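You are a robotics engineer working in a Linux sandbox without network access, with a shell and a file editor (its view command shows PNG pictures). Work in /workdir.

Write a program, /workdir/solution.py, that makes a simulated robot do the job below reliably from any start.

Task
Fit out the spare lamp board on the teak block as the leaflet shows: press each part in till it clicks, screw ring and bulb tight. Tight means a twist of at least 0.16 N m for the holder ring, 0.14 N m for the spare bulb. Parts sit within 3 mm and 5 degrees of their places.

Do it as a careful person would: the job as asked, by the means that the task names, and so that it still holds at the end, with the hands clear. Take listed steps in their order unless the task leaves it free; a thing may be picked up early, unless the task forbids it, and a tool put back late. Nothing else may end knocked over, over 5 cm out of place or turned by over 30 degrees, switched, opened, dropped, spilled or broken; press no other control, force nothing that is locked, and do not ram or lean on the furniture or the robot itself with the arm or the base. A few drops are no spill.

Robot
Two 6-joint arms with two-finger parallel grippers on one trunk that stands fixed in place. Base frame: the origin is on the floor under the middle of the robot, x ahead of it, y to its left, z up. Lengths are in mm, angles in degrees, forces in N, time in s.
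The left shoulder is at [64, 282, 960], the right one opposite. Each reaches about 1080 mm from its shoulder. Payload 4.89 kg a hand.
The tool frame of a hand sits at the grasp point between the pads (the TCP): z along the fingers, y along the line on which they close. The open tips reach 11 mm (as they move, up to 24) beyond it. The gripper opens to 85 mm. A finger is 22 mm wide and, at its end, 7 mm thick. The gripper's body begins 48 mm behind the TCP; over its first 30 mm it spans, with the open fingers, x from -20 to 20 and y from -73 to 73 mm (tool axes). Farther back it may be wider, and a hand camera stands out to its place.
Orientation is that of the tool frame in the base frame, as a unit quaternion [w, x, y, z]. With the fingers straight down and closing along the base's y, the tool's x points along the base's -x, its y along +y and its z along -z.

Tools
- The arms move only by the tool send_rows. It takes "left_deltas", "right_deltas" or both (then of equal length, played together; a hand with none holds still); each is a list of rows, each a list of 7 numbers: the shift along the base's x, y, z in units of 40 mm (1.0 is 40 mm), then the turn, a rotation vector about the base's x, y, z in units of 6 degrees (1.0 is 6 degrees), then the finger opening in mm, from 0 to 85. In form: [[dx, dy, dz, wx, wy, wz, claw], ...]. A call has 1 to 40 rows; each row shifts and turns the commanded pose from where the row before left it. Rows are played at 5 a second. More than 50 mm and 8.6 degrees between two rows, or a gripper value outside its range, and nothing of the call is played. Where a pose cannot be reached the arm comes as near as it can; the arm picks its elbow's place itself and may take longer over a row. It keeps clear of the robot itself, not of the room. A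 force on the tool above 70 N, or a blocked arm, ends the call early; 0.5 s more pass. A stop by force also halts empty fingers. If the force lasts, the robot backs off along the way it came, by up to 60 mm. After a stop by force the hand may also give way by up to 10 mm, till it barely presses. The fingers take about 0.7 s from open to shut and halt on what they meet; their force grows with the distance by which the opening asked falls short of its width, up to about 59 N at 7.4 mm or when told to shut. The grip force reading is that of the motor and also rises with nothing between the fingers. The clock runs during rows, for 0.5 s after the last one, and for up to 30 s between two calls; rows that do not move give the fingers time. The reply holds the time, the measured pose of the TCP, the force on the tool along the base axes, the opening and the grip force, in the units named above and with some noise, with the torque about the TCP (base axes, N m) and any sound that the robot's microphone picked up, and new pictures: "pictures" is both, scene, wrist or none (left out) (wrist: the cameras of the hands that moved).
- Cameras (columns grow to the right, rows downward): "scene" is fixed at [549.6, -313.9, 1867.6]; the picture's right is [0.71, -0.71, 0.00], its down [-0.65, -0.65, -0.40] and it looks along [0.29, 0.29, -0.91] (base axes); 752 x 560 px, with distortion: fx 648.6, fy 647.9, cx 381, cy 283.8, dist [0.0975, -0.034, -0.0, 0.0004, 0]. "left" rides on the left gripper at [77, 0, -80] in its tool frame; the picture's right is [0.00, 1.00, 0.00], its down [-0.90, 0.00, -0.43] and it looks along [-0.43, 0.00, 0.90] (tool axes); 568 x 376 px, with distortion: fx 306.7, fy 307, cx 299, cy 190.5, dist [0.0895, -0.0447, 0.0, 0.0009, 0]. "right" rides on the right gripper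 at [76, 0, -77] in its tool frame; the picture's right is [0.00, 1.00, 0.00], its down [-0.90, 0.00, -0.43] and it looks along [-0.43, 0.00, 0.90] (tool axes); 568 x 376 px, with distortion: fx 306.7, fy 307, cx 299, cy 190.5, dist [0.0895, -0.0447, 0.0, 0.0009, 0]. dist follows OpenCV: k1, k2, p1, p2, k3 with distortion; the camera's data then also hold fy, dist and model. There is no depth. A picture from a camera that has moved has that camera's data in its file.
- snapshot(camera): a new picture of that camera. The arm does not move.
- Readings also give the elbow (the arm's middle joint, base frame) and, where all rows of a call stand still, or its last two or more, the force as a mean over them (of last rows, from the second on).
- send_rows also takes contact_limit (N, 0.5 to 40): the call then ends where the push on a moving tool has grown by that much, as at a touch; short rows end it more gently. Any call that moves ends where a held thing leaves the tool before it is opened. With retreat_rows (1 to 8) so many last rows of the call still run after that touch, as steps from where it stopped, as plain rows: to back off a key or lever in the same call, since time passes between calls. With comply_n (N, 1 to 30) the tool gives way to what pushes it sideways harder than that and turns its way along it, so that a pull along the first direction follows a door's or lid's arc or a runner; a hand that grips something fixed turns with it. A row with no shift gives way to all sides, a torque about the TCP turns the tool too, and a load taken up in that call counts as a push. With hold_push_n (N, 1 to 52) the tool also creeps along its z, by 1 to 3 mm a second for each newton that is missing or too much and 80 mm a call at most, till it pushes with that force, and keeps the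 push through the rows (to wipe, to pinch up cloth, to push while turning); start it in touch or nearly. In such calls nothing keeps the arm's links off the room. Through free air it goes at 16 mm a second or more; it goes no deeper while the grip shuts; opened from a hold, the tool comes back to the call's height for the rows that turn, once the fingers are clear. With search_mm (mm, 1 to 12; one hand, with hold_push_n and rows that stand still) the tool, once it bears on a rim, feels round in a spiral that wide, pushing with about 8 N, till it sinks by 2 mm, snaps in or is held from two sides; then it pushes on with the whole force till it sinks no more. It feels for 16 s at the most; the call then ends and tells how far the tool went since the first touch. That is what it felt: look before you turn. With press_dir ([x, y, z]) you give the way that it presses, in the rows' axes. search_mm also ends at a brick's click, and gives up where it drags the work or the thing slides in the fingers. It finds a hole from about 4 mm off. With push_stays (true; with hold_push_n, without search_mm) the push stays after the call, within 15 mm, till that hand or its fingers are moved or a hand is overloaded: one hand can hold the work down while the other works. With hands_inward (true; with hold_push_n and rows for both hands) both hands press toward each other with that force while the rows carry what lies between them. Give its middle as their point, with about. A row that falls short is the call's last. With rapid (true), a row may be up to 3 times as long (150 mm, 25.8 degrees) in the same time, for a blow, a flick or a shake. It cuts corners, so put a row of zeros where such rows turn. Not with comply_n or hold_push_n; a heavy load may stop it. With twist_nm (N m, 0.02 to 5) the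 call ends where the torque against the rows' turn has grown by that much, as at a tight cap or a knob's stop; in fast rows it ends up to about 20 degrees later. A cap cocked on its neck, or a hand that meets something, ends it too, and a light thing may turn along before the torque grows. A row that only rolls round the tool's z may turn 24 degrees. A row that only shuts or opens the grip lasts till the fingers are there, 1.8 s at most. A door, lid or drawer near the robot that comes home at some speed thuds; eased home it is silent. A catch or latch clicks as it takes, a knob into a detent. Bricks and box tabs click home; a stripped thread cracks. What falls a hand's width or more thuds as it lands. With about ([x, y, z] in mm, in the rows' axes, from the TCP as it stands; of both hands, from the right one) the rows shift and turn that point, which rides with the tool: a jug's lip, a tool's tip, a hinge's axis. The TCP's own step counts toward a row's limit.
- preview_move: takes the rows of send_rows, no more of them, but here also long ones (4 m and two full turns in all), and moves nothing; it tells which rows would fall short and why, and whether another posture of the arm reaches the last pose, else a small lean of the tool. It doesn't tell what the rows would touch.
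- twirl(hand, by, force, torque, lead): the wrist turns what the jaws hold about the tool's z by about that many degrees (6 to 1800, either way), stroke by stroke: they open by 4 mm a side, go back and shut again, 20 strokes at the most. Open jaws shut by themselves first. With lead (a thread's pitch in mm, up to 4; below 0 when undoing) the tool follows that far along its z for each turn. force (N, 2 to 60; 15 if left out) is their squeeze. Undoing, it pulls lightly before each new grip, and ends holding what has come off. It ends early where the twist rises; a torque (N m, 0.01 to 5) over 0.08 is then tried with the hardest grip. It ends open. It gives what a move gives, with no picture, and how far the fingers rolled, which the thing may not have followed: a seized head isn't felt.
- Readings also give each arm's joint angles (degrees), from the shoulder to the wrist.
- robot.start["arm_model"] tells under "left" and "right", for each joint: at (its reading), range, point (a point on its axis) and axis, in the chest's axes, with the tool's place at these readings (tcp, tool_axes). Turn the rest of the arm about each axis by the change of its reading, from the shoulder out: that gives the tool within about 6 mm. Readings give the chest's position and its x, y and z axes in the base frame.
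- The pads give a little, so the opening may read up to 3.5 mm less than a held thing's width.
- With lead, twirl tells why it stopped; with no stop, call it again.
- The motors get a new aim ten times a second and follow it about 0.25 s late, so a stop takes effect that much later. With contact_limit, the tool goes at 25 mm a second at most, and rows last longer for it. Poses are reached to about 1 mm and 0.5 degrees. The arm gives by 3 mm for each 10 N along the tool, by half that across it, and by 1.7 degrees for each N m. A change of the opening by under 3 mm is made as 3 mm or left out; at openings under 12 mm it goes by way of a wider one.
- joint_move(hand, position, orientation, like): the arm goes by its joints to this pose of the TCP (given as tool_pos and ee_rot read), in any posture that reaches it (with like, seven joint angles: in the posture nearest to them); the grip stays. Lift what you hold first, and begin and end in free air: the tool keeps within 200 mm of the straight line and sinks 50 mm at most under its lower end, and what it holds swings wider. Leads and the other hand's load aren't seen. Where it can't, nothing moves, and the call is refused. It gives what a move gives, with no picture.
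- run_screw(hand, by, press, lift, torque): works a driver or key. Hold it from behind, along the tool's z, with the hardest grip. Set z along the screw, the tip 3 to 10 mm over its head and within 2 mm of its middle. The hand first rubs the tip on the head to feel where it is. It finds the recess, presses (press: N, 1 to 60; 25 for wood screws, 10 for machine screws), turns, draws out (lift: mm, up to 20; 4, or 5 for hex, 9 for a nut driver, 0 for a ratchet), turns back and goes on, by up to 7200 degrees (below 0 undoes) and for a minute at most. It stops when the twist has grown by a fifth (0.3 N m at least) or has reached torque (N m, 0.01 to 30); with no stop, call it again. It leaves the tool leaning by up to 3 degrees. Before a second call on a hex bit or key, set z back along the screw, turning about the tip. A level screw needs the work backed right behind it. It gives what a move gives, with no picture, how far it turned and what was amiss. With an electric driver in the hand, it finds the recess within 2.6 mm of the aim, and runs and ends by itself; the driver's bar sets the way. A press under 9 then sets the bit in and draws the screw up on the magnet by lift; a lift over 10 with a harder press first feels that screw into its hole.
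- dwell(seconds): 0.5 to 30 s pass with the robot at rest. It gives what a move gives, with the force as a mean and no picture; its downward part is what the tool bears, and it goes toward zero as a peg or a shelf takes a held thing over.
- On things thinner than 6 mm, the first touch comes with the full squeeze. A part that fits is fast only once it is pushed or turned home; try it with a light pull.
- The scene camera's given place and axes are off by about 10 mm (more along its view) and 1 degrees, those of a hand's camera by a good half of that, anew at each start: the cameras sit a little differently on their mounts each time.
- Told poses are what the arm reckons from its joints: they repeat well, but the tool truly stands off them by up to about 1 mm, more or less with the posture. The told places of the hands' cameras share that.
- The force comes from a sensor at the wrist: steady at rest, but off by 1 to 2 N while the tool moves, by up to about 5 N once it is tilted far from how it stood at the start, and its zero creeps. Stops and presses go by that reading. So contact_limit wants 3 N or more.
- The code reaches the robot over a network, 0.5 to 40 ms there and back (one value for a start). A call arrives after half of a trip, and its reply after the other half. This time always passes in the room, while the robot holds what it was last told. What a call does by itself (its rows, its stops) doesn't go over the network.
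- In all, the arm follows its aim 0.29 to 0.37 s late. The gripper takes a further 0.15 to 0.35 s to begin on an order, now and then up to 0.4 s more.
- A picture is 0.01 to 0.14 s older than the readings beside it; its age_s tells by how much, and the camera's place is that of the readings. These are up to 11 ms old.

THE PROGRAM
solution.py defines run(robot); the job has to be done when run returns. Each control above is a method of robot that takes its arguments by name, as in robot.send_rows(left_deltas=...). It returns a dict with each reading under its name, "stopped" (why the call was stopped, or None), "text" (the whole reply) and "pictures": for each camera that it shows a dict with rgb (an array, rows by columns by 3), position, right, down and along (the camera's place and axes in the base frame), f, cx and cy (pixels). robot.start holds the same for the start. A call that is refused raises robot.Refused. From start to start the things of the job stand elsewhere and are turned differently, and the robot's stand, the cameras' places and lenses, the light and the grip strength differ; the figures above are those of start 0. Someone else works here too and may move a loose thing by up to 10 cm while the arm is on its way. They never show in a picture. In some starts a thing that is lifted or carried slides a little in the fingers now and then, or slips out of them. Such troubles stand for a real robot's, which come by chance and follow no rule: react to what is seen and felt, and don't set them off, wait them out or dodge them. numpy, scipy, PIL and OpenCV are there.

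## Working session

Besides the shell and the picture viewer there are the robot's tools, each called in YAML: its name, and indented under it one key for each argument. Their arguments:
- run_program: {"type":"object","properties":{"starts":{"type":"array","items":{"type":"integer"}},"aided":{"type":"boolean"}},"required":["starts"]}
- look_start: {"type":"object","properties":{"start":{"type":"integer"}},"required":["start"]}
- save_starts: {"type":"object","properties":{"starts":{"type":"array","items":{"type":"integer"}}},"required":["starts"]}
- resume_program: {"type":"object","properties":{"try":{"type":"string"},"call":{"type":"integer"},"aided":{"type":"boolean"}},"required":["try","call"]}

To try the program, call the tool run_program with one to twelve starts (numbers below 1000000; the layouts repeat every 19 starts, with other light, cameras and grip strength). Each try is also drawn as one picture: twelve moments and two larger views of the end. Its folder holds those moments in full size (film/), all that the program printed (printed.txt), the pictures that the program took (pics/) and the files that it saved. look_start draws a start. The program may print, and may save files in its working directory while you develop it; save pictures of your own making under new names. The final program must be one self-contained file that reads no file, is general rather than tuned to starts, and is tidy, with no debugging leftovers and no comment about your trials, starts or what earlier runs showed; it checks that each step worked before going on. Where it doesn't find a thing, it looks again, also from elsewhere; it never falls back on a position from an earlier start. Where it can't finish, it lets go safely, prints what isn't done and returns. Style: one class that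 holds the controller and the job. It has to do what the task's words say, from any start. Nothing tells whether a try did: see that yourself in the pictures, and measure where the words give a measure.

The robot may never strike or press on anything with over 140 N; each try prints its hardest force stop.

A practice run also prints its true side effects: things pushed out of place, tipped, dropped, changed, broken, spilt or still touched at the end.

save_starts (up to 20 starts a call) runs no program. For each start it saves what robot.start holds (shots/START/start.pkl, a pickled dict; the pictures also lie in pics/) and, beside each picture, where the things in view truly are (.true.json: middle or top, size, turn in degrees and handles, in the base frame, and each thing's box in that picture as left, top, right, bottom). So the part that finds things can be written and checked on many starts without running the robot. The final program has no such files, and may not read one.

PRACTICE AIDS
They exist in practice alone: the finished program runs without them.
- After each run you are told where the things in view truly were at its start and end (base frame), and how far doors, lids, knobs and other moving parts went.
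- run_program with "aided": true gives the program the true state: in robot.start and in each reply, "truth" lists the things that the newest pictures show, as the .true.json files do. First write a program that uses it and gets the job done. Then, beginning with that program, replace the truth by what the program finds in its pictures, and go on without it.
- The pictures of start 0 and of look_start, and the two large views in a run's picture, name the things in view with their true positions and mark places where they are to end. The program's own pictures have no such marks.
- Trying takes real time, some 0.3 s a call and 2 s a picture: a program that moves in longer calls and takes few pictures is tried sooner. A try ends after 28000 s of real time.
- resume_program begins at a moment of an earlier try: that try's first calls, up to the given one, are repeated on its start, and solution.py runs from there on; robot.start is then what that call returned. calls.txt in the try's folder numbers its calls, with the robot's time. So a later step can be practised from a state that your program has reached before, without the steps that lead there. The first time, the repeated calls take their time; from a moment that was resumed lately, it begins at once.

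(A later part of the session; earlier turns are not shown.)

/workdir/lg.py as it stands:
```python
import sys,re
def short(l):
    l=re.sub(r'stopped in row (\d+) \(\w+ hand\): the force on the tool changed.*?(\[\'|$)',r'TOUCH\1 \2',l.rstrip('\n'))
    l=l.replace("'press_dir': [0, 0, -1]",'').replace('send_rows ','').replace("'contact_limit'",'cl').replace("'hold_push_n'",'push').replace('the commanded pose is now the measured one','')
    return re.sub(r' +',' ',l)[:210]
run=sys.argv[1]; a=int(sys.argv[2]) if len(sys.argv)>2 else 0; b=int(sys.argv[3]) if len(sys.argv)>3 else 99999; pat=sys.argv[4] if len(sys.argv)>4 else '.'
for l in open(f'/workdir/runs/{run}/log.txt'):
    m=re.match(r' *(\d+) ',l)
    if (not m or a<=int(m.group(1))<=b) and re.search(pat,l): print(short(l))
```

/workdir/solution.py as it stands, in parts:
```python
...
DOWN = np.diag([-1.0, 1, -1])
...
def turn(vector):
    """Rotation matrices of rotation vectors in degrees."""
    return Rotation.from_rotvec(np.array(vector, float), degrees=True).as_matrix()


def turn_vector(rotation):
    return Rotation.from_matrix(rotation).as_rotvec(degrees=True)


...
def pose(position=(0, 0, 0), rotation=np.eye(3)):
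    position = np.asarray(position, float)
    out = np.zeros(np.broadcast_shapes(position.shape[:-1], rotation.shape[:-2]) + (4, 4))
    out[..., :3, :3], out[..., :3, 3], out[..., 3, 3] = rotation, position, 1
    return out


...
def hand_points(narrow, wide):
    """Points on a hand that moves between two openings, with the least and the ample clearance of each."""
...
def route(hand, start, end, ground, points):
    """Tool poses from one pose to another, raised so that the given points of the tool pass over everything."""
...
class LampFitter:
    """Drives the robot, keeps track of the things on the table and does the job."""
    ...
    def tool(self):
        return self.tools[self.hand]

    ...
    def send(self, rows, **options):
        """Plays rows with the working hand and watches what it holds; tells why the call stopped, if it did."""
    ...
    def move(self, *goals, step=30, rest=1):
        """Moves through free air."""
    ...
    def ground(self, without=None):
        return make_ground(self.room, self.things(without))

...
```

```bash
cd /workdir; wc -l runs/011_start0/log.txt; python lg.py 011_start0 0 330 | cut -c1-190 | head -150
```

```text
1169 runs/011_start0/log.txt
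 42 70 survey cpu29 tables [np.float64(758.2), np.float64(759.6)] block [ 862.1 -59.7 777. -0. 0. -178. ] fuse0.72 cap0.72 swit0.71 sock0.71 swit0.68 ring0.59 swit0.53 carr0.51 regu0.60 bulb
 42 70 advance switch
 47 110 locate switch left [730.8 469.5 771.8] up[1.0, 0.0, -0.01] score 0.58 moved 0.5 2deg rocker 8
 47 110 plan left t1hi w50.0 open64.0 cost 9.1 stops 324 cpu2.9
 51 121 {cl: 6} [736.8, 469.3, 787.5] F[0.6, 0.3, 0.5] g64.4 
 51 121 feel short 0.0 off [ 0.4 0. -0.2]
 54 126 pick gap 49.9 hover-correction [-0. 0.1 -0.1 0.1 0.3 -0.1]
 54 126 stop hop [720. 80. 770.5] up[1.0, 0.0, 0.1] t6lo
 56 131 load d[-0.2 0. -0.1] r[ 0. -0.7 0. ] scores [0.73, 0.05, 0.12, 0.05, 0.47, 0.29]
 58 134 {cl: 3.5} [720.5, 84.5, 787.9] F[0.7, -0.3, 0.7] g49.9 TOUCH2 
 58 134 feel short 3.9 off [0.5 0.2 3.8]
 60 136 advance switch
 64 143 locate switch left [719.7 79.1 771.6] up[0.97, -0.0, 0.22] score 0.65 moved 1.3 7deg rocker 9
 64 143 plan left t27lo w50.0 open64.0 cost 4.2 stops 0 cpu0.1
 68 151 {cl: 6} [720.7, 92.3, 787.1] F[0.1, -0.3, -0.7] g64.4 
 68 151 feel short 0.0 off [0.7 0.5 0.1]
 71 156 pick gap 49.9 hover-correction [ 0.1 0.3 -0.1 -0.2 -0.6 -0.3]
 71 156 stop SEAT [963.7 -17.2 804.9] up[0.0, -0.0, 1.0] t50hi depth 6.0
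 73 161 load d[0.1 0. 0.1] r[ 0. -0.3 -0. ] scores [0.68, 0.17, 0.15, 0.21, 0.49, 0.49]
 73 161 block True found 0.47 d[ 0.1 -1.2 -0.1] r[0.0, 0.0, -0.69]
 75 163 load d[0. 0. 0.1] r[ 0. -0.4 -0. ] scores [0.7, 0.17, 0.15, 0.29, 0.52, 0.42]
 75 163 block True found 0.60 d[-1.1 0.2 0.3] r[-0.0, -0.01, 0.8]
 77 164 load d[-0. 0. 0.2] r[ 0. -0.5 -0. ] scores [0.7, 0.21, 0.15, 0.33, 0.53, 0.39]
 77 164 block True found 0.66 d[-0.3 0.1 -0.1] r[0.0, 0.0, -0.05]
 79 165 load d[-0.1 0. 0.3] r[ 0. -0.5 -0. ] scores [0.65, 0.32, 0.16, 0.37, 0.49, 0.37]
 79 165 block True found 0.65 d[-0. -0.1 0.1] r[0.0, -0.0, 0.06]
 81 168 {cl: 5} [949.7, -18.7, 822.1] F[2.8, 1.1, -0.4] g49.9 
 81 168 feel short 0.0 off [-0.1 -0. 0.5]
 83 170 advance switch
 83 170 sits True [ 0.1 -0.1 10.5 -0.2 0. 0.1]
 90 193 block True found 0.58 d[0.7 1.3 1.6] r[0.01, -0.02, -0.01]
 90 193 locate switch right [962.1 -15.4 806. ] up[0.16, -0.05, 0.99] score 0.32 moved 2.8 9deg rocker 2
 90 193 sits True [ 0.8 -1.5 9.2 -2.4 -9.1 3.1]
 92 198 {cl: 4} [960.0, -16.3, 834.4] F[0.8, 0.3, 0.7] g31.5 TOUCH5 
 92 198 feel short 3.9 off [-0.7 0.7 3.7]
 93 200 {push: 25, } [960.0, -16.3, 832.7] F[-4.8, -2.9, 23.9] g32.4 ['heard: snap']
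 94 201 TROUBLE the arm fell short of its goal
 95 202 advance switch
 95 202 sits True [ 0.8 -1.5 9.2 -2.4 -9.1 3.1]
 99 209 block True found 0.60 d[ 0.2 -0.1 0.2] r[0.02, 0.0, -0.02]
 99 209 locate switch right [962.5 -17.5 805.6] up[0.12, -0.02, 0.99] score 0.33 moved 2.2 3deg rocker 5
 99 209 sits True [ 0.7 0.5 8.7 -0.8 -6.9 1.5]
 101 215 {cl: 4} [960.6, -16.8, 833.2] F[0.9, 0.4, 1.1] g31.5 TOUCH5 
 101 215 feel short 2.4 off [-0.3 0.3 2.4]
 102 217 {push: 25, } [960.3, -16.6, 832.9] F[-6.1, -1.0, 25.8] g32.0 
 103 219 TROUBLE the arm fell short of its goal
 104 220 advance switch
 104 220 sits True [ 0.7 0.5 8.7 -0.8 -6.9 1.5]
 108 226 block True found 0.60 d[-0.1 -0.1 0. ] r[0.01, 0.0, 0.05]
 108 226 locate switch right [962.8 -16.2 804.5] up[0.13, -0.01, 0.99] score 0.33 moved 1.7 1deg rocker 5
 108 226 sits True [ 0.2 -0.9 7.6 -0.5 -7.8 0.8]
 110 232 {cl: 4} [961.1, -17.0, 833.1] F[0.9, -0.3, 0.6] g32.0 TOUCH5 
 110 232 feel short 2.3 off [0.3 0.2 2.2]
 111 235 {push: 25, } [960.8, -16.7, 832.8] F[-4.0, -3.0, 25.9] g32.9 
 112 236 TROUBLE the arm fell short of its goal
 113 237 advance switch
 113 237 sits True [ 0.2 -0.9 7.6 -0.5 -7.8 0.8]
 117 243 block True found 0.61 d[ 0.2 0.1 -0. ] r[0.02, 0.01, -0.02]
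 117 243 locate switch right [963.6 -15.5 804.4] up[0.1, -0.06, 0.99] score 0.34 moved 1.0 3deg rocker 4
 117 243 sits True [-0.4 -1.4 7.5 -3.2 -6.2 4.1]
 119 250 {cl: 4} [960.4, -17.3, 833.1] F[1.0, 0.2, 0.6] g32.9 TOUCH5 
 119 250 feel short 2.4 off [-0.6 -0.2 2.3]
 120 252 {push: 25, } [960.2, -17.3, 832.8] F[-5.0, -3.0, 25.5] g31.5 
 121 253 {} [959.8, -17.6, 835.0] F[0.1, 0.4, -0.6] g29.9 stopped in row 3 (right hand): the held thing left the tool; 
 121 253 TROUBLE a move was stopped: stopped in row 3 (right hand): the held thing left the tool; 
 122 254 advance switch
 122 254 sits True [-0.4 -1.4 7.5 -3.2 -6.2 4.1]
 126 260 block True found 0.57 d[-0.2 -0.3 0.2] r[0.01, 0.01, -0.03]
 126 260 locate switch right [962.7 -15.5 805.6] up[0.08, -0.07, 0.99] score 0.32 moved 1.4 1deg rocker 0
 126 260 sits True [ 0.3 -1.8 8.4 -3.7 -4.9 3.2]
 128 269 {cl: 4} [961.5, -17.5, 833.3] F[0.8, 0.4, -0.1] g31.5 TOUCH5 
 128 269 feel short 2.4 off [ 0.7 -0.1 2.3]
 129 271 {push: 25, } [961.1, -17.3, 832.9] F[-1.1, -0.7, 25.5] g32.0 
 130 272 TROUBLE the arm fell short of its goal
 131 273 advance switch
 131 273 sits True [ 0.3 -1.8 8.4 -3.7 -4.9 3.2]
 135 283 block True found 0.60 d[-0. 0.3 -0.2] r[0.01, 0.01, 0.06]
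 135 283 locate switch right [963.8 -15.7 804.2] up[0.09, -0.04, 1.0] score 0.34 moved 1.8 2deg rocker 5
 135 283 sits True [-0.8 -1.2 7.2 -2. -5.1 3. ]
 137 288 {cl: 4} [955.9, -17.3, 832.5] F[1.1, -0.1, 0.6] g32.0 TOUCH5 
 137 288 feel short 2.5 off [-0.5 -0.1 2.4]
 138 291 {push: 25, } [955.4, -17.2, 832.1] F[-5.5, -0.6, 25.4] g32.4 
 139 292 TROUBLE the arm fell short of its goal
 140 293 advance switch
 140 293 sits True [-0.8 -1.2 7.2 -2. -5.1 3. ]
 144 300 block True found 0.59 d[ 0. -0.2 0.1] r[0.01, 0.0, -0.0]
 144 300 locate switch right [963.6 -16. 804.5] up[0.1, -0.04, 0.99] score 0.33 moved 0.6 1deg rocker 4
 144 300 sits True [-0.5 -1.1 7.5 -2.3 -5.6 3.5]
 146 308 {cl: 4} [960.9, -16.9, 833.2] F[0.7, 0.4, 0.4] g32.0 TOUCH5 
 146 308 feel short 2.3 off [0.1 0.4 2.3]
 147 310 {push: 25, } [960.5, -16.7, 832.9] F[-3.8, -2.1, 25.6] g32.4 
 148 311 TROUBLE the arm fell short of its goal
 149 313 advance switch
 149 313 sits True [-0.5 -1.1 7.5 -2.3 -5.6 3.5]
 153 322 block True found 0.60 d[ 0.1 0.2 -0.1] r[0.02, -0.0, -0.01]
 153 322 locate switch right [962.6 -17.9 804.8] up[0.15, 0.02, 0.99] score 0.31 moved 2.1 4deg rocker 2
 153 322 sits True [ 0.6 1. 7.9 1.2 -8.7 -0.7]
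 155 326 {cl: 4} [961.3, -16.3, 833.3] F[0.6, 0.5, 0.0] g31.5 TOUCH5 
 155 326 feel short 2.6 off [0.3 0.8 2.5]
 156 328 {push: 25, } [961.0, -16.2, 833.0] F[-3.8, -1.8, 25.7] g32.0 
 157 330 TROUBLE the arm fell short of its goal
 158 331 advance switch
 158 331 sits True [ 0.6 1. 7.9 1.2 -8.7 -0.7]
 162 337 block True found 0.61 d[-0. -0. 0.1] r[0.02, 0.0, -0.01]
 162 337 locate switch right [962.6 -18.9 805.5] up[0.12, 0.04, 0.99] score 0.34 moved 1.2 2deg rocker 3
 162 337 sits True [ 0.7 1.9 8.6 2.1 -6.8 -1.5]
 164 344 {cl: 4} [960.9, -16.7, 833.2] F[0.7, 0.4, 0.9] g32.0 TOUCH5 
 164 344 feel short 2.3 off [-0.1 0.4 2.3]
 165 346 {push: 25, } [960.6, -16.6, 832.9] F[-6.0, -1.1, 25.6] g32.4 
 166 347 TROUBLE the arm fell short of its goal
 167 348 advance switch
 167 348 sits True [ 0.7 1.9 8.6 2.1 -6.8 -1.5]
 171 355 block True found 0.61 d[-0. -0.1 -0. ] r[0.01, 0.0, 0.02]
 171 355 locate switch right [962.5 -18.6 805.3] up[0.14, 0.03, 0.99] score 0.34 moved 0.4 1deg rocker 2
 171 355 sits True [ 0.7 1.5 8.4 1.7 -7.9 -1.1]
 173 361 {cl: 4} [956.8, -17.4, 832.4] F[0.9, 0.5, 2.9] g32.0 
 173 361 feel short 0.0 off [ 0.3 -0. 2.3]
 174 364 {push: 25, } [956.4, -17.3, 832.0] F[-2.4, -1.4, 24.3] g32.4 
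 175 365 TROUBLE the arm fell short of its goal
 176 366 advance switch
 176 366 sits True [ 0.7 1.5 8.4 1.7 -7.9 -1.1]
 180 372 block True found 0.61 d[ 0.1 -0.1 0.1] r[0.01, -0.0, -0.01]
 180 372 locate switch right [962.9 -18.9 805.2] up[0.12, 0.04, 0.99] score 0.33 moved 0.6 1deg rocker 1
 180 372 sits True [ 0.3 1.8 8.1 2.4 -7. -2.1]
 182 379 {cl: 4} [956.4, -17.7, 832.3] F[0.6, 0.9, 0.7] g32.0 TOUCH5 
 182 379 feel short 2.1 off [-0.1 -0.2 2.1]
 183 382 {push: 25, } [956.1, -17.5, 832.0] F[-5.0, -3.2, 25.0] g32.9 
 184 383 TROUBLE the arm fell short of its goal
 185 384 advance switch
 185 384 sits True [ 0.3 1.8 8.1 2.4 -7. -2.1]
 189 391 block True found 0.60 d[ 0. 0.1 -0. ] r[0.0, 0.0, -0.01]
 189 391 locate switch right [962.5 -18.9 805.6] up[0.13, 0.03, 0.99] score 0.33 moved 0.7 1deg rocker 2
 189 391 sits True [ 0.8 1.8 8.5 1.6 -7.7 -1.1]
 191 398 {cl: 4} [956.3, -17.4, 832.3] F[0.4, 0.4, 0.5] g32.0 TOUCH5 
 191 398 feel short 2.1 off [-0.3 -0.1 2.1]
 192 400 {push: 25, } [955.9, -17.3, 831.9] F[-3.8, -2.1, 25.3] g32.4 
 193 401 TROUBLE the arm fell short of its goal
 194 402 FAILED switch 332s cpu 40
 194 402 advance switch
 198 409 block True found 0.60 d[ 0.1 -0. 0.1] r[0.01, 0.0, -0.0]
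 198 409 locate switch right [962.4 -19. 806. ] up[0.13, 0.03, 0.99] score 0.34 moved 0.4 0deg rocker 3
 198 409 plan right t22lo w50.0 open64.0 cost 6.5 stops 324 cpu2.7
 202 419 {cl: 6} [952.3, -18.0, 825.3] F[0.4, 0.4, -0.3] g64.4 
 202 419 feel short 0.0 off [ 0.7 0.2 -0.1]
 205 423 pick gap 49.9 hover-correction [-0.9 0.1 -0.7 0.9 2.1 -1.3]
 205 423 stop SEAT [923.3 -18.5 807.1] up[-0.0, -0.0, 1.0] t30lo depth 6.0
 207 425 load d[0.3 0. 0.2] r[ 0. -0.3 -0. ] scores [0.13, 0.04, 0.1, 0.05, 0.06, 0.11]
 207 425 block False found 0.04 d[0. 0. 0.] r[0.0, 0.0, 0.0]
 207 425 TROUBLE the block is no longer where it was
 208 426 {cl: 4} [909.9, -19.4, 854.7] F[1.0, 0.3, -6.5] g49.9 TOUCH3 
```

```bash
cd /workdir; python lg.py 011_start0 205 9999 'TROUBLE|DONE|FAILED|LOST|survey|heard|70|stop |plan' | grep -v 'fell short' | grep -E 'TROUBLE|DONE|FAILED|LOST|survey|heard|above|stop |plan' | cut -c1-150 | head -170
```

```text
 205 423 stop SEAT [923.3 -18.5 807.1] up[-0.0, -0.0, 1.0] t30lo depth 6.0
 207 425 TROUBLE the block is no longer where it was
 214 437 locate switch right LOST
 255 504 survey cpu24 tables [np.float64(758.2), np.float64(759.6)] block [ 833. -64.6 777. -0. 0. -175.9] fuse0.71 cap0.71 swit0.67 sock0.66 ring0.57
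 259 535 plan left t28lo w50.0 open64.0 cost 5.3 stops 324 cpu2.6
 266 549 stop SEAT [893.1 -21.3 804.9] up[0.0, -0.0, 1.0] t60hi depth 6.0
 278 573 plan left t7hi w24.0 open38.0 cost 3.1 stops 0 cpu0.1
 285 585 stop SEAT [892.4 -21.4 802.6] up[-0.0, -0.0, 1.0] t20hi depth 9.0
 298 603 stop SEAT [891.3 -21.6 802.8] up[-0.0, -0.0, 1.0] t20hi depth 9.0
 316 633 locate switch left LOST
 357 701 survey cpu25 tables [np.float64(758.2), np.float64(759.6)] block [ 831.9 -63.7 777.6 0. 0.1 -175.5] cap0.72 sock0.70 fuse0.70 regu0.61 swit0.
 362 741 TROUBLE there is no way to take the switch to its seat
 367 752 TROUBLE there is no way to take the switch to its seat
 372 763 TROUBLE there is no way to take the switch to its seat
 377 774 TROUBLE there is no way to take the switch to its seat
 382 785 TROUBLE there is no way to take the switch to its seat
 387 796 TROUBLE there is no way to take the switch to its seat
 392 807 TROUBLE there is no way to take the switch to its seat
 397 818 TROUBLE there is no way to take the switch to its seat
 402 830 TROUBLE there is no way to take the switch to its seat
 403 834 FAILED switch 432s cpu 132
 407 841 plan left t9lo w50.0 open64.0 cost 9.6 stops 324 cpu2.8
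 414 861 stop hop [730. 80. 770.5] up[1.0, 0.0, 0.1] t4lo
 424 880 plan left t27lo w50.0 open64.0 cost 5.2 stops 324 cpu3.0
 431 896 stop SEAT [851.7 -23. 805.6] up[-0.0, -0.0, 1.0] t50hi depth 6.0
 448 921 plan right t4lo w24.0 open38.0 cost 5.4 stops 0 cpu0.1
 453 942 plan right t1hi w50.0 open64.0 cost 3.2 stops 0 cpu0.1
 460 954 stop SEAT [851.5 -22.9 802.1] up[-0.0, -0.0, 1.0] t0hi depth 10.5
 476 982 {push: 38, } [851.6, -22.8, 830.4] F[-7.3, -3.3, 37.1] g32.9 ['heard: snap']
 542 1130 TROUBLE a move was stopped: stopped in row 3 (left hand): the held thing left the tool; 
 551 1148 TROUBLE a move was stopped: stopped in row 3 (left hand): the held thing left the tool; 
 572 1208 FAILED switch 374s cpu 147
 576 1217 plan right t1hi w48.0 open62.0 cost 0.0 stops 0 cpu0.8
 583 1230 stop SEAT [739.4 -31.7 798.8] up[0.0, 0.0, 1.0] t0hi depth 15.0
 600 1266 {push: 38, } [739.7, -31.5, 838.6] F[-7.8, -3.5, 38.5] g16.3 ['heard: snap']
 664 1405 DONE socket 197s cpu 151
 668 1413 plan left t1hi w50.0 open64.0 cost 0.9 stops 0 cpu0.7
 674 1435 plan left t1hi w50.0 open64.0 cost 0.5 stops 0 cpu0.2
 681 1446 stop SEAT [802.1 -26.7 807. ] up[0.0, 0.0, 1.0] t0hi depth 9.0
 693 1465 locate regulator left LOST
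 734 1533 survey cpu24 tables [np.float64(758.2), np.float64(759.6)] block [ 832. -63.4 778.1 0.1 0.2 -175.5] cap0.72 fuse0.71 ring0.55 bulb0.51 carr0
 775 1621 survey cpu22 tables [np.float64(758.2), np.float64(759.6)] block [ 832.1 -63.3 778.2 0.1 0.2 -175.6] cap0.76 fuse0.70 ring0.57 adap0.49 carr
 816 1708 survey cpu20 tables [np.float64(758.2), np.float64(759.6)] block [ 832.3 -63.3 778.2 0.1 0.2 -175.5] cap0.74 fuse0.72 ring0.59 bulb0.54 adap
 857 1794 survey cpu22 tables [np.float64(758.2), np.float64(759.6)] block [ 832.3 -63.2 778.3 0.1 0.2 -175.6] cap0.73 fuse0.67 ring0.55 bulb0.47 carr
 898 1880 survey cpu18 tables [np.float64(758.2), np.float64(759.6)] block [ 832. -63.5 778.3 0.1 0.2 -175.6] cap0.75 fuse0.73 ring0.53 bulb0.52 carr0
 939 1964 survey cpu20 tables [np.float64(758.2), np.float64(759.6)] block [ 832.2 -63.4 778.4 0.1 0.2 -175.6] cap0.75 fuse0.69 ring0.53 carr0.52 bulb
 980 2050 survey cpu22 tables [np.float64(758.2), np.float64(759.6)] block [ 831.9 -63.4 778.4 0.1 0.2 -175.5] cap0.75 fuse0.70 ring0.55 bulb0.50 carr
1021 2133 survey cpu20 tables [np.float64(758.2), np.float64(759.6)] block [ 832.2 -63.2 778.4 0.1 0.2 -175.6] cap0.75 fuse0.69 ring0.55 carr0.52 bulb
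1062 2216 survey cpu24 tables [np.float64(758.2), np.float64(759.6)] block [ 832.2 -63.1 778.5 0.1 0.2 -175.6] cap0.73 fuse0.72 ring0.55 carr0.49 bulb
1103 2304 survey cpu23 tables [np.float64(758.2), np.float64(759.6)] block [ 832.1 -63.2 778.5 0.1 0.2 -175.6] cap0.71 fuse0.69 ring0.53 bulb0.49 carr
1144 2391 survey cpu23 tables [np.float64(758.2), np.float64(759.6)] block [ 832.2 -63.2 778.6 0.1 0.2 -175.6] cap0.73 fuse0.68 ring0.57 carr0.49 bulb
1185 2477 survey cpu20 tables [np.float64(758.2), np.float64(759.6)] block [ 832. -63.3 778.6 0.1 0.2 -175.6] cap0.75 fuse0.68 ring0.58 adap0.51 carr0
1226 2562 survey cpu20 tables [np.float64(758.2), np.float64(759.6)] block [ 832.1 -63.2 778.7 0.1 0.2 -175.6] cap0.71 fuse0.68 ring0.58 bulb0.52 adap
1226 2562 FAILED regulator 1157s cpu 432
1230 2591 plan right t11lo w36.0 open50.0 cost 0.3 stops 0 cpu1.7
1237 2605 stop SEAT [ 800.1 -103.8 807.6] up[0.0, 0.0, 1.0] t10hi depth 11.0
1253 2639 {push: 38, } [800.7, -103.5, 852.0] F[-10.1, -3.4, 38.8] g24.4 ['heard: snap']
1254 2640 TROUBLE a move was stopped: stopped in row 2 (right hand): the held thing left the tool; 
1272 2680 TROUBLE a move was stopped: stopped in row 3 (right hand): the held thing left the tool; 
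1290 2716 DONE holder 153s cpu 436
1295 2733 plan left t30hi w58.0 open72.0 cost 1.7 stops 0 cpu0.7
1302 2745 stop SEAT [884.9 -97.1 805.2] up[-0.0, 0.0, 1.0] t30hi depth 7.5
1321 2792 {push: 25, } [885.6, -97.2, 835.5] F[-6.5, -2.4, 25.1] g0.0 ['heard: snap']
1431 3031 FAILED fuse base 315s cpu 442
1436 3051 plan left t29hi w21.8 open35.8 cost 2.7 stops 0 cpu0.9
1443 3067 stop SEAT [938.2 -92.6 807.7] up[-0.0, 0.0, 1.0] t30hi depth 5.5
1459 3102 locate lens right LOST
1500 3169 survey cpu13 tables [np.float64(758.2), np.float64(759.6)] block [ 832.2 -62.9 779.7 -0.2 0. -175.6] cap0.76 ring0.56 carr0.51 bulb0.51 adap
1541 3246 survey cpu14 tables [np.float64(758.2), np.float64(759.6)] block [ 832.1 -63. 779.7 -0.2 0. -175.6] cap0.74 ring0.55 bulb0.50 carr0.48 adap0
1582 3323 survey cpu13 tables [np.float64(758.2), np.float64(759.6)] block [ 832.4 -62.8 779.6 -0.2 0. -175.6] cap0.71 ring0.59 carr0.50 adap0.49 bulb
1623 3400 survey cpu12 tables [np.float64(758.2), np.float64(759.6)] block [ 832.4 -63.1 779.5 -0.2 0. -175.6] cap0.74 ring0.54 carr0.52 bulb0.50 adap
1664 3476 survey cpu14 tables [np.float64(758.2), np.float64(759.6)] block [ 832.3 -62.9 779.5 -0.2 0. -175.6] cap0.74 ring0.55 bulb0.53 adap0.49 carr
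1705 3553 survey cpu14 tables [np.float64(758.2), np.float64(759.6)] block [ 832.3 -63. 779.4 -0.2 0. -175.6] cap0.76 ring0.54 bulb0.52 carr0.50 adap0
1746 3630 survey cpu12 tables [np.float64(758.2), np.float64(759.6)] block [ 832.4 -62.9 779.4 -0.2 0. -175.6] cap0.73 ring0.56 bulb0.49 carr0.46 adap
1787 3705 survey cpu16 tables [np.float64(758.2), np.float64(759.6)] block [ 832.3 -63. 779.3 -0.2 0. -175.6] cap0.76 ring0.58 bulb0.55 carr0.49 adap0
1828 3783 survey cpu16 tables [np.float64(758.2), np.float64(759.6)] block [ 832.5 -62.8 779.3 -0.2 0. -175.5] cap0.76 ring0.56 bulb0.53 carr0.49 adap
1869 3864 survey cpu15 tables [np.float64(758.2), np.float64(759.6)] block [ 832.4 -63. 779.3 -0.2 0. -175.6] cap0.74 ring0.58 adap0.48 bulb0.47 carr0
1910 3943 survey cpu16 tables [np.float64(758.2), np.float64(759.6)] block [ 832.3 -63. 779.3 -0.2 0. -175.6] cap0.73 ring0.58 bulb0.48 adap0.47 carr0
1951 4023 survey cpu13 tables [np.float64(758.2), np.float64(759.6)] block [ 832.3 -62.9 779.2 -0.2 0. -175.6] cap0.75 ring0.61 carr0.54 bulb0.49 adap
1992 4099 survey cpu13 tables [np.float64(758.2), np.float64(759.6)] block [ 832.4 -62.8 779.2 -0.2 0. -175.5] cap0.76 ring0.60 bulb0.50 carr0.49 adap
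1992 4099 FAILED lens 1069s cpu 625
1996 4120 plan left t1hi w52.0 open66.0 cost 7.0 stops 216 cpu3.3
2003 4133 stop hop [720. 580. 769.9] up[1.0, 0.0, 0.0] t0hi
2013 4150 plan left t40lo w52.0 open66.0 cost 3.8 stops 0 cpu0.1
2020 4164 stop SEAT [885.3 -96.8 817.6] up[0.0, -0.0, 1.0] t50hi depth 9.0
2039 4216 {push: 25, } [885.1, -96.7, 854.1] F[-6.7, -2.9, 24.4] g0.0 ['heard: snap']
2140 4434 FAILED carrier 335s cpu 635
2145 4454 plan left t2hi w24.6 open38.6 cost 1.6 stops 0 cpu0.6
2152 4465 stop SEAT [802.8 -26.1 819.6] up[-0.0, -0.0, 1.0] t0hi depth 7.8
2167 4493 {push: 25, } [802.6, -26.5, 849.0] F[-4.4, 2.4, 25.3] g0.0 ['heard: snap, snap']
2277 4725 FAILED cap 291s cpu 640
2282 4745 plan right t0hi w46.2 open60.2 cost 1.3 stops 0 cpu2.0
2289 4758 stop SEAT [ 800. -104.1 819. ] up[-0.0, -0.0, 1.0] t0hi depth 18.0
2311 4888 DONE ring 163s cpu 643
2315 4896 plan right t31lo w38.0 open52.0 cost 2.3 stops 0 cpu0.7
2322 4910 stop SEAT [740.1 -31.4 825.3] up[0.0, 0.0, 1.0] t60hi depth 12.7
2324 4917 TROUBLE the block is no longer where it was
2331 4930 plan right t1hi w28.0 open42.0 cost 0.0 stops 0 cpu0.2
2338 4942 stop SEAT [742.1 -28.9 823.8] up[0.0, 0.0, 1.0] t0hi depth 14.2
2355 4961 plan right t2hi w38.0 open52.0 cost 0.1 stops 0 cpu0.2
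2362 4976 stop SEAT [745.8 -26.5 823.5] up[0.0, -0.0, 1.0] t0hi depth 14.2
2370 5000 stop SEAT [745.6 -26.4 823.6] up[0.0, 0.0, 1.0] t0hi depth 14.2
2378 5024 TROUBLE there is no place to set the adaptor down
2389 5050 plan left t50hi w38.0 open52.0 cost 7.6 stops 216 cpu4.1
2394 5074 plan left t40lo w38.0 open52.0 cost 6.9 stops 216 cpu4.9
2401 5090 stop hop [750. 500. 772.9] up[0.0, -1.0, 0.0] t50hi
2411 5110 plan left t40lo w38.0 open52.0 cost 1.9 stops 0 cpu0.2
2418 5124 stop SEAT [745.3 -26.9 822.3] up[0.0, 0.0, 1.0] t50hi depth 14.2
2437 5160 DONE adaptor 273s cpu 666
2442 5180 plan right t15lo w54.4 open68.4 cost 6.3 stops 72 cpu1.3
2449 5192 stop hop [790. 200. 789.9] up[1.0, 0.0, 0.2] t24lo
2459 5212 plan left t37lo w54.4 open68.4 cost 1.4 stops 0 cpu0.5
2465 5233 plan left t37lo w54.4 open68.4 cost 1.0 stops 0 cpu0.4
2472 5248 stop SEAT [ 798.9 -104.5 869.1] up[-0.0, 0.0, 1.0] t40hi depth 9.0
2495 5389 DONE bulb 229s cpu 670
```

```bash
cd /workdir; python lg.py 011_start0 2311 2437 | grep -v advance | cut -c1-230 | head -120
```

```text
2311 4888 block False found 0.14 d[0. 0. 0.] r[0.0, 0.0, 0.0]
2311 4888 locate ring right [ 799.7 -103.9 814.9] up[0.03, -0.01, 1.0] score 0.56 moved 5.7 1deg
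2311 4888 DONE ring 163s cpu 643
2315 4896 locate adaptor right [ 797.8 -393. 783.4] up[-0.0, 1.0, -0.01] score 0.61 moved 0.6 1deg
2315 4896 plan right t31lo w38.0 open52.0 cost 2.3 stops 0 cpu0.7
2319 4906 {cl: 6} [795.8, -414.7, 798.4] F[-1.7, -1.5, 1.7] g52.4 
2319 4906 feel short 0.0 off [0. 0.1 0.1]
2322 4910 pick gap 38.0 hover-correction [ 0.2 -0.3 -0. -1.1 -0.3 0.6]
2322 4910 stop SEAT [740.1 -31.4 825.3] up[0.0, 0.0, 1.0] t60hi depth 12.7
2324 4917 load d[0.5 0. 0.3] r[-0. -0.1 0. ] scores [0.79, 0.03, 0.01, 0.03, 0.27, 0.26]
2324 4917 block False found 0.04 d[0. 0. 0.] r[0.0, 0.0, 0.0]
2324 4917 TROUBLE the block is no longer where it was
2325 4919 {cl: 4} [742.4, -47.8, 858.3] F[-3.2, -1.7, 2.5] g38.0 TOUCH8 
2325 4919 feel short 143.0 off [ 0.5 -0.7 143. ]
2331 4930 block True found 0.22 d[2. 2.6 0. ] r[0.0, 0.0, -2.47]
2331 4930 locate adaptor right [741.1 -31.3 837.8] up[-0.01, -0.01, 1.0] score 0.63 moved 1.3 1deg
2331 4930 sits False [ 1.1 2.4 15. -0.5 0.8 2.1]
2331 4930 plan right t1hi w28.0 open42.0 cost 0.0 stops 0 cpu0.2
2335 4937 {cl: 6} [741.1, -31.8, 864.5] F[-1.4, -1.5, 1.7] g42.3 
2335 4937 feel short 0.0 off [ 0.2 -0.3 0.3]
2338 4942 pick gap 28.1 hover-correction [-0. 0. -0. 0.3 -0.1 -0.1]
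2338 4942 stop SEAT [742.1 -28.9 823.8] up[0.0, 0.0, 1.0] t0hi depth 14.2
2340 4944 load d[0. 0. 0.] r[ 0. -0.1 -0. ] scores [0.7, 0.03, 0.13, 0.14, 0.29, 0.31]
2340 4944 block True found 0.49 d[ 3.4 2.5 -0.1] r[0.01, -0.01, -2.51]
2342 4945 load d[0.1 0. 0.2] r[ 0. 0.1 -0. ] scores [0.61, 0.06, 0.09, 0.16, 0.3, 0.3]
2342 4945 block True found 0.47 d[ 0.3 -0.3 -0. ] r[0.0, -0.01, -0.07]
2344 4947 load d[0.1 0. 0.2] r[ 0. 0.2 -0. ] scores [0.61, 0.09, 0.09, 0.15, 0.33, 0.31]
2344 4947 block True found 0.47 d[-0.1 0.1 -0.1] r[0.0, -0.02, 0.02]
2346 4948 load d[0. 0. 0.3] r[ 0. 0.2 -0. ] scores [0.66, 0.09, 0.08, 0.16, 0.28, 0.32]
2346 4948 block True found 0.47 d[ 0.3 -0.1 -0. ] r[0.0, -0.01, 0.03]
2349 4952 {cl: 5} [745.6, -26.4, 860.5] F[-1.2, -1.8, 1.3] g28.1 TOUCH4 
2349 4952 feel short 9.9 off [-0.5 0.3 9.9]
2355 4961 block True found 0.39 d[-0.1 0.2 -0.1] r[0.0, 0.01, -0.07]
2355 4961 locate adaptor right [745.2 -21.5 831.6] up[0.02, -0.03, 1.0] score 0.35 moved 5.1 2deg
2355 4961 sits False [ 0.7 -4.9 9.1 -1.9 -1.3 -2.3]
2355 4961 plan right t2hi w38.0 open52.0 cost 0.1 stops 0 cpu0.2
2359 4972 {cl: 6} [746.1, -22.4, 854.3] F[-1.5, -2.0, 1.6] g52.4 
2359 4972 feel short 0.0 off [ 0.6 -0. -0.3]
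2362 4976 pick gap 38.4 hover-correction [-0.2 -1.2 0.8 -3.2 1.2 0.7]
2362 4976 stop SEAT [745.8 -26.5 823.5] up[0.0, -0.0, 1.0] t0hi depth 14.2
2364 4978 load d[-0.4 -0. -0.3] r[-0. 0.1 0. ] scores [0.4, 0.07, 0.2, 0.1, 0.25, 0.22]
2364 4978 block True found 0.38 d[-0.1 -0.2 0.1] r[-0.01, 0.01, -0.01]
2366 4979 load d[-0.6 -0. -0.2] r[-0. -0. 0.] scores [0.47, 0.06, 0.06, 0.09, 0.32, 0.26]
2366 4979 block True found 0.38 d[-0.1 0.2 0. ] r[-0.0, -0.0, -0.04]
2368 4982 {cl: 5} [745.4, -27.1, 857.6] F[-1.5, -2.0, 2.2] g38.4 TOUCH4 
2368 4982 feel short 12.3 off [-0.2 -0.1 12.3]
2369 4999 {push: 10, 'search_mm': 4, } [745.1, -27.3, 857.3] F[-1.2, -0.9, 7.7] g38.0 ['the right tool went since the first touch: [-0.1, 0.0, -0.2]']
2370 5000 stop SEAT [745.6 -26.4 823.6] up[0.0, 0.0, 1.0] t0hi depth 14.2
2372 5002 load d[-0.7 -0. -0.2] r[-0. -0.1 0. ] scores [0.45, 0.06, 0.2, 0.11, 0.29, 0.22]
2372 5002 block True found 0.38 d[ 0.1 -0.1 -0.1] r[-0.01, 0.01, 0.04]
2374 5003 load d[-0.8 -0. -0.1] r[-0. -0.3 0. ] scores [0.49, 0.07, 0.07, 0.1, 0.33, 0.25]
2374 5003 block True found 0.38 d[-0.1 -0.1 0.1] r[-0.0, -0.0, -0.03]
2376 5006 {cl: 5} [745.9, -27.2, 857.1] F[-1.4, -2.3, 1.7] g38.0 TOUCH4 
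2376 5006 feel short 11.6 off [ 0.3 0.1 11.6]
2377 5023 {push: 10, 'search_mm': 4, } [745.5, -27.7, 857.0] F[-0.2, -1.8, 9.8] g38.0 ['the right tool went since the first touch: [-0.2, -0.6, -0.1]']
2378 5024 TROUBLE there is no place to set the adaptor down
2379 5030 {cl: 4} [744.0, -28.1, 856.9] F[-1.9, -2.2, 2.4] g38.0 TOUCH6 
2379 5030 feel short 154.9 off [ 0. -0.2 154.9]
2385 5040 block True found 0.39 d[ 0.3 0.1 -0.1] r[-0.01, 0.01, -0.04]
2389 5050 block True found 0.36 d[-0.2 0.1 0. ] r[-0.01, -0.01, -0.08]
2389 5050 locate adaptor right [753.2 36.9 784.1] up[0.01, 0.0, -1.0] score 0.53 moved 82.4 180deg
2389 5050 plan left t50hi w38.0 open52.0 cost 7.6 stops 216 cpu4.1
2394 5074 block True found 0.36 d[-0.4 -0.5 -1.2] r[-0.0, -0.02, 0.07]
2394 5074 locate adaptor left [753. 36.2 782.8] up[-0.0, -0.0, -1.0] score 0.63 moved 1.5 0deg
2394 5074 plan left t40lo w38.0 open52.0 cost 6.9 stops 216 cpu4.9
2398 5085 {cl: 6} [755.3, 50.6, 792.6] F[-0.4, -1.1, -0.4] g52.0 
2398 5085 feel short 0.0 off [ 0.6 -0.2 -0.2]
2401 5090 pick gap 38.0 hover-correction [ 0.2 -0.1 -0. -0.2 -0.1 0.3]
2401 5090 stop hop [750. 500. 772.9] up[0.0, -1.0, 0.0] t50hi
2403 5096 load d[0.4 0. 0.3] r[ 0. -0.3 -0. ] scores [0.65, 0.16, 0.16, 0.21, 0.34, 0.35]
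2405 5098 {cl: 3.5} [756.2, 491.1, 788.8] F[1.0, -1.6, 2.3] g38.0 TOUCH3 
2405 5098 feel short 4.3 off [1. 0.1 4.1]
2411 5110 locate adaptor left [750.1 500.3 774. ] up[0.0, -1.0, 0.0] score 0.61 moved 1.1 0deg
2411 5110 plan left t40lo w38.0 open52.0 cost 1.9 stops 0 cpu0.2
2415 5120 {cl: 6} [739.5, 517.8, 790.0] F[0.7, -0.9, -1.0] g52.4 
2415 5120 feel short 0.0 off [-0.7 -0.4 0.4]
2418 5124 pick gap 38.0 hover-correction [ 0.1 -0.1 -0.1 -0.2 0.2 0.5]
2418 5124 stop SEAT [745.3 -26.9 822.3] up[0.0, 0.0, 1.0] t50hi depth 14.2
2420 5131 load d[ 0.2 -0. 0.2] r[-0. -0.3 0. ] scores [0.86, 0.25, 0.0, 0.23, 0.3, 0.25]
2420 5131 block True found 0.42 d[-0.5 -0.3 -0.1] r[0.0, 0.0, 0.12]
2422 5133 load d[ 0.2 -0. 0.2] r[-0. -0.5 0. ] scores [0.78, 0.22, 0.0, 0.26, 0.23, 0.24]
2422 5133 block True found 0.41 d[-0. 0. 0.1] r[-0.01, 0.0, -0.07]
2424 5135 load d[0.2 0. 0.2] r[-0. -0.6 0. ] scores [0.75, 0.22, 0.0, 0.25, 0.23, 0.24]
2424 5135 block True found 0.42 d[ 0.2 -0. 0. ] r[-0.0, 0.0, 0.03]
2426 5137 {cl: 5} [745.8, -10.4, 853.1] F[0.3, -0.8, -1.4] g38.0 TOUCH4 
2426 5137 feel short 10.5 off [ 0.6 0.3 10.5]
2432 5148 block True found 0.41 d[-0.1 0. 0.1] r[-0.03, 0.02, -0.1]
2432 5148 locate adaptor left [745.1 -22.1 832.6] up[0.0, 0.22, 0.98] score 0.66 moved 4.8 13deg
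2432 5148 sits True [-0.1 -5.1 11.2 12.6 -0.1 0. ]
2434 5156 {cl: 4} [744.8, -27.8, 881.1] F[0.5, -0.9, 1.5] g0.0 TOUCH4 
2434 5156 feel short 15.7 off [-0.2 -0.7 15.6]
2435 5158 {push: 25, } [745.5, -31.0, 874.9] F[-1.0, -8.1, 23.0] g0.0 
2436 5159 {push: 38, } [745.5, -30.7, 868.2] F[0.0, 0.8, 3.8] g0.0 stopped in row 4 (left hand): the force on the tool passed its limit at 70 N (the readings are from after the stop); the commanded pose is now 
2437 5160 {} [745.6, -30.8, 896.8] F[0.5, -0.5, 0.3] g0.0 ['stops so far: 1, the hardest at 70 N']
2437 5160 DONE adaptor 273s cpu 666
```

```bash
cd /workdir; grep -n -E "DONE|FAILED" runs/011_start5/log.txt | cut -c1-80; python lg.py 011_start5 0 9999 'search|heard' | cut -c1-220
```

```text
104: 151   368 DONE switch 298s cpu 42
136: 195   464 DONE switch 96s cpu 48
169: 244   574 DONE switch 110s cpu 56
263: 353   804 DONE socket 230s cpu 62
309: 917  1944 FAILED regulator 1140s cpu 324
432:1053  2240 FAILED holder 296s cpu 333
453:1081  2302 DONE fuse base 62s cpu 335
586:1278  2735 FAILED lens 433s cpu 405
610:1309  2812 DONE carrier 77s cpu 410
632:1337  2877 DONE cap 65s cpu 411
656:1371  3026 DONE ring 149s cpu 414
774:1509  3337 FAILED adaptor 310s cpu 424
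798:1543  3498 DONE bulb 161s cpu 427
 67 177 {push: 10, 'search_mm': 4, } [617.9, 53.4, 815.4] F[-8.0, 4.5, 10.5] g49.9 ['the right tool went since the first touch: [-1.5, 1.3, 0.0]']
 77 203 {push: 38, } [606.1, 63.1, 830.4] F[-8.4, -6.6, 37.6] g31.7 ['heard: snap']
 185 441 {push: 10, 'search_mm': 4, } [643.5, 29.3, 819.1] F[0.4, 0.9, 2.0] g49.9 stopped in row 3 (left hand): it sank and bears again, or is held from two sides; ['the left tool went since the first touch: [-
 194 462 {push: 25, } [635.8, 35.1, 830.3] F[-7.8, 1.8, 24.8] g30.4 ['heard: snap']
 243 573 {push: 25, } [666.6, 10.1, 830.4] F[-3.5, -3.6, 23.2] g32.6 ['heard: snap']
 271 625 {push: 38, } [749.5, -65.2, 838.1] F[-8.4, -3.8, 37.2] g16.6 ['heard: snap']
 943 2014 {push: 25, } [760.5, 28.7, 851.6] F[-6.6, -2.8, 25.9] g25.6 ['heard: snap']
1080 2301 {push: 25, } [697.1, 84.6, 834.9] F[-8.1, 2.4, 23.9] g0.0 ['heard: snap']
1258 2695 {push: 25, } [656.3, 126.8, 838.4] F[-3.5, -0.8, 24.3] g0.0 ['heard: snap']
1299 2790 {push: 10, 'search_mm': 4, } [688.4, 95.0, 830.7] F[-1.3, 2.5, 4.5] g51.8 stopped in row 3 (left hand): it sank and bears again, or is held from two sides; ['the left tool went since the first touch: 
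1327 2854 {push: 10, 'search_mm': 4, } [703.9, -18.7, 837.8] F[-2.0, -1.5, 2.7] g25.0 stopped in row 3 (left hand): it sank and bears again, or is held from two sides; ['the left tool went since the first touch
1336 2876 {push: 25, } [705.9, -20.7, 850.0] F[-7.2, 1.0, 24.8] g0.0 ['heard: snap']
1397 3082 {push: 25, } [753.3, -62.1, 868.0] F[-5.4, -1.1, 24.6] g0.0 ['heard: snap']
```

```bash
cd /workdir; python lg.py 011_start5 42 80 | cut -c1-200; echo; python lg.py 011_start5 175 195 | cut -c1-330 | grep -v load; echo; python lg.py 011_start5 1380 1399 | cut -c1-200| grep -v load; grep -A1 search runs/011_start5/log.txt | grep -o "went since.*" | cut -c1-200
```

```text
 42 71 survey cpu28 tables [np.float64(757.2), np.float64(759.8)] block [710.9 20. 776.6 -0. -0. -42.9] sock0.80 fuse0.79 bulb0.66 swit0.61 swit0.59 carr0.58 ring0.55 cap0.51 regu0.53 swit0.51 lens0.5
 42 71 advance switch
 47 109 locate switch left [620.3 377.2 779.1] up[1.0, -0.0, 0.02] score 0.68 moved 1.1 2deg rocker 15
 47 109 plan right t29lo w50.0 open64.0 cost 5.5 stops 324 cpu3.6
 53 133 locate switch right [620.1 377.6 780.8] up[1.0, 0.01, 0.02] score 0.66 moved 1.8 1deg rocker 17
 53 133 plan right t29lo w50.0 open64.0 cost 4.6 stops 324 cpu3.4
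 57 144 {cl: 6} [612.3, 367.3, 794.3] F[0.3, 1.4, -0.3] g64.3 
 57 144 feel short 0.0 off [ 0.7 -0.2 -0.5]
 60 149 pick gap 49.9 hover-correction [ 0. -0.4 -0. 0.6 -0. -0.5]
 60 149 stop SEAT [608.9 61.5 804.5] up[0.0, -0.0, 1.0] t60hi depth 6.0
 62 155 load d[0.1 0. 0. ] r[ 0. -0.3 -0. ] scores [0.56, 0.23, 0.12, 0.22, 0.47, 0.32]
 62 155 block True found 0.50 d[-0.4 0. 0. ] r[0.0, 0.0, 0.38]
 64 157 load d[ 0.2 0. -0. ] r[ 0.1 -0.6 -0.1] scores [0.62, 0.21, 0.23, 0.21, 0.49, 0.32]
 64 157 block True found 0.50 d[-0.1 0.1 0. ] r[0.0, 0.0, 0.15]
 66 159 {cl: 5} [619.1, 51.8, 823.7] F[-0.8, 2.0, 0.8] g49.9 TOUCH3 
 66 159 feel short 6.4 off [ 0.7 -0.7 6.3]
 67 177 {push: 10, 'search_mm': 4, } [617.9, 53.4, 815.4] F[-8.0, 4.5, 10.5] g49.9 ['the right tool went since the first touch: [-1.5, 1.3, 0.0]']
 69 180 advance switch
 69 180 sits True [-1. 0. 8.1 -0. 0.5 1.3]
 73 190 block True found 0.53 d[-1.8 1.5 1.5] r[0.05, 0.03, 0.46]
 73 190 locate switch right [606.4 62.9 798.3] up[-0.03, 0.0, 1.0] score 0.75 moved 4.6 1deg rocker 3
 73 190 sits True [-0.1 -0.4 2.2 0.1 1.6 1.4]
 75 198 {cl: 4} [606.4, 62.7, 831.6] F[0.4, 0.1, 1.3] g31.7 TOUCH4 
 75 198 feel short 3.9 off [-0.3 -0.4 3.9]
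 76 201 {push: 25, } [606.7, 63.2, 831.2] F[-2.9, -2.8, 24.7] g32.3 
 77 203 {push: 38, } [606.1, 63.1, 830.4] F[-8.4, -6.6, 37.6] g31.7 ['heard: snap']
 78 204 {} [606.1, 62.9, 830.7] F[0.6, 1.2, 2.5] g30.1 stopped in row 2 (right hand): the held thing left the tool; 
 78 204 TROUBLE a move was stopped: stopped in row 2 (right hand): the held thing left the tool; 
 79 205 advance switch
 79 205 sits True [-0.1 -0.4 2.2 0.1 1.6 1.4]

 176 430 block True found 0.60 d[-0. -0.7 -0.7] r[-0.03, -0.01, -0.12]
 178 432 block True found 0.57 d[-0.1 0.3 -0.7] r[-0.02, -0.01, -0.1]
 180 433 block True found 0.55 d[-0.1 0.2 -0.1] r[-0.0, 0.0, 0.02]
 182 435 block True found 0.57 d[ 0.1 -0.1 -0.1] r[-0.0, 0.0, 0.0]
 184 437 {cl: 5} [644.8, 29.1, 829.3] F[0.3, 0.3, 0.3] g49.9 TOUCH2 
 184 437 feel short 6.5 off [0.4 0.3 6.5]
 185 441 {push: 10, 'search_mm': 4, } [643.5, 29.3, 819.1] F[0.4, 0.9, 2.0] g49.9 stopped in row 3 (left hand): it sank and bears again, or is held from two sides; ['the left tool went since the first touch: [-
 187 444 advance switch
 187 444 sits True [-1.1 -0.2 6.4 0.1 0.3 -0.1]
 191 453 block True found 0.52 d[ 0.3 -0.3 -0.4] r[0.0, 0.01, -0.14]
 191 453 locate switch left [636.8 35.5 796. ] up[0.02, 0.03, 1.0] score 0.58 moved 5.8 2deg rocker 7
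 191 453 sits True [ 0.2 0.1 1.2 1.7 -1.1 0.8]
 193 460 {cl: 4} [636.1, 35.6, 831.5] F[-1.0, -0.3, 1.3] g32.3 TOUCH4 
 193 460 feel short 5.2 off [-0.6 -0. 5.1]
 194 462 {push: 25, } [635.8, 35.1, 830.3] F[-7.8, 1.8, 24.8] g30.4 ['heard: snap']
 195 464 DONE switch 96s cpu 48
 195 464 advance switch

1382 3049 pick gap 38.1 hover-correction [ 0.1 -0.3 -0.1 0.4 0.8 -0.6]
1382 3049 stop SEAT [752.5 -61.8 822.9] up[0.0, 0.0, 1.0] t60hi depth 14.2
1384 3057 block True found 0.48 d[-0.3 0.1 0.2] r[-0.01, -0.01, -0.02]
1386 3059 block True found 0.47 d[0. 0. 0.] r[-0.0, 0.0, 0.04]
1388 3061 {cl: 5} [737.3, -78.8, 850.8] F[-0.1, 2.8, -6.2] g38.1 TOUCH4 
1388 3061 feel short 6.9 off [ 0. -0. 6.9]
1390 3064 advance adaptor
1394 3073 block True found 0.45 d[ 0.4 -0.2 0.1] r[0.01, -0.01, 0.1]
1394 3073 locate adaptor right [752.5 -61.3 830.7] up[0.01, -0.0, 1.0] score 0.67 moved 1.0 1deg
1394 3073 sits True [-0.5 0.2 8.5 0.3 0.2 -0.5]
1396 3079 {cl: 4} [753.2, -61.6, 875.7] F[-0.2, 1.1, -0.5] g0.0 TOUCH5 
1396 3079 feel short 9.5 off [0.3 0.2 9.5]
1397 3082 {push: 25, } [753.3, -62.1, 868.0] F[-5.4, -1.1, 24.6] g0.0 ['heard: snap']
1398 3083 TROUBLE the arm fell short of its goal
1399 3084 advance adaptor
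went since the first touch: [-1.5, 1.3, 0.0]']
went since the first touch: [-1.6, 0.2, -10.1]']
went since the first touch: [1.9, 0.6, -7.2]', 'heard: snap']
went since the first touch: [-1.7, 4.8, 0.0]']
```

```bash
cd /workdir; cp solution.py /tmp/sol_dev_old.py; cat src/*.py > solution.py; cat >> solution.py <<'EOF'


def run(robot):
    np.set_printoptions(precision=1, suppress=True, linewidth=200)
    j=LampFitter(robot); j.hand='left'
    f=open('exp.txt','w')
    for name,goal in (('down',pose((760,150,960),DOWN)),('tilt',pose((860,60,960),turn(40*Z)@turn(-50*Y)@DOWN))):
        j.move(*route('left',j.tool,goal,j.ground(),hand_points(85,85)[:,:3]),rest=0)
        def rep(m,cmd): f.write(f"{name} {m}: err {j.tool[:3,3]-cmd} rot {turn_vector(j.tool[:3,:3]@goal[:3,:3].T).round(2).tolist()}\n")
        cmd=goal[:3,3].copy(); rep('arrive',cmd)
        for k in range(3): j.send(np.zeros((2,6))); rep('still',cmd)
        def step(d,n=1,rest=0,**o):
            nonlocal cmd
            d=np.array(d,float); j.send([np.r_[d/40/n,0,0,0]]*n+[np.zeros(6)]*rest,**o); cmd=cmd+d; rep(f'{d} n{n} r{rest} {o or ""}',cmd)
        step((0,0,-22),3,2); step((0,0,0))
        for k in range(3): step((.3,0,0),1,1)
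        for k in range(4): step((-.3,0,0),1,1)
        for k in range(3): step((0,.3,0),1,1)
        for k in range(4): step((0,-.3,0),1,1)
        step((0,0,-4),1,0,contact_limit=5); step((0,0,0))
        step((0,0,-9),2,0,contact_limit=5); step((0,0,0))
        step((0,0,5),1,1); step((0,0,-2),1,1); step((0,0,-2),1,1); step((0,0,-2),1,1); step((0,0,-6),3,1)
EOF
python -m py_compile solution.py
```

```text
(no output)
```

run_program:
  starts: [5]

```text
start 5: the program ran to its end; ended at 67 s after 58 calls; force stops 0; side effects: none; picture: runs/012_start5/film.png
truly, at the start (base frame, mm): teak switch block middle [712.0, 21.0, 778.0], turned -43.0 degrees; switch insert middle [620.0, 378.0, 780.0], turned 46.0 degrees; switch insert middle [648.0, 304.0, 780.0], turned -125.0 degrees; switch insert middle [734.0, 521.0, 772.0], turned -95.0 degrees; fan regulator middle [723.0, 271.0, 786.0], turned -75.0 degrees; regulator cap middle [596.0, 500.0, 769.0], turned 82.0 degrees; fuse base middle [714.0, 426.0, 783.0], turned 13.0 degrees; fuse carrier middle [744.0, 354.0, 779.0], turned 8.0 degrees; pilot lens middle [689.0, 196.0, 779.0], turned -79.0 degrees; socket insert middle [695.0, -239.0, 785.0], turned -86.0 degrees; two pin adaptor middle [589.0, -295.0, 782.0], turned -49.0 degrees; batten holder middle [778.0, -252.0, 790.0], turned 66.0 degrees; holder ring middle [669.0, -349.0, 777.0], turned -118.0 degrees; spare bulb middle [758.0, -341.0, 818.0], turned -101.0 degrees; switch parts board middle [670.0, 325.0, 770.0], turned -90.0 degrees; lamp parts board middle [698.0, -281.0, 773.0], turned -101.0 degrees
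truly, at the end (base frame, mm): teak switch block middle [712.0, 21.0, 778.0], turned -43.0 degrees; switch insert middle [620.0, 378.0, 780.0], turned 46.0 degrees; switch insert middle [648.0, 304.0, 780.0], turned -125.0 degrees; switch insert middle [734.0, 521.0, 772.0], turned -95.0 degrees; fan regulator middle [723.0, 271.0, 786.0], turned -75.0 degrees; regulator cap middle [596.0, 500.0, 769.0], turned 82.0 degrees; fuse base middle [714.0, 426.0, 783.0], turned 13.0 degrees; fuse carrier middle [744.0, 354.0, 779.0], turned 8.0 degrees; pilot lens middle [689.0, 196.0, 779.0], turned -79.0 degrees; socket insert middle [695.0, -239.0, 785.0], turned -86.0 degrees; two pin adaptor middle [589.0, -295.0, 782.0], turned -49.0 degrees; batten holder middle [778.0, -252.0, 790.0], turned 66.0 degrees; holder ring middle [669.0, -349.0, 777.0], turned -118.0 degrees; spare bulb middle [758.0, -341.0, 818.0], turned -101.0 degrees; lamp board leaflet middle [988.0, -56.0, 893.0], turned -94.0 degrees; near lid corner tab middle [950.0, 341.0, 761.0], turned to 0.0 degrees (shut 90.0, open 0.0)
truly, parts that move: near lid corner tab turns from 90 (shut) to 0 (open) degrees: 0 at the start, 0 to 0 on the way, 0 at the end
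```

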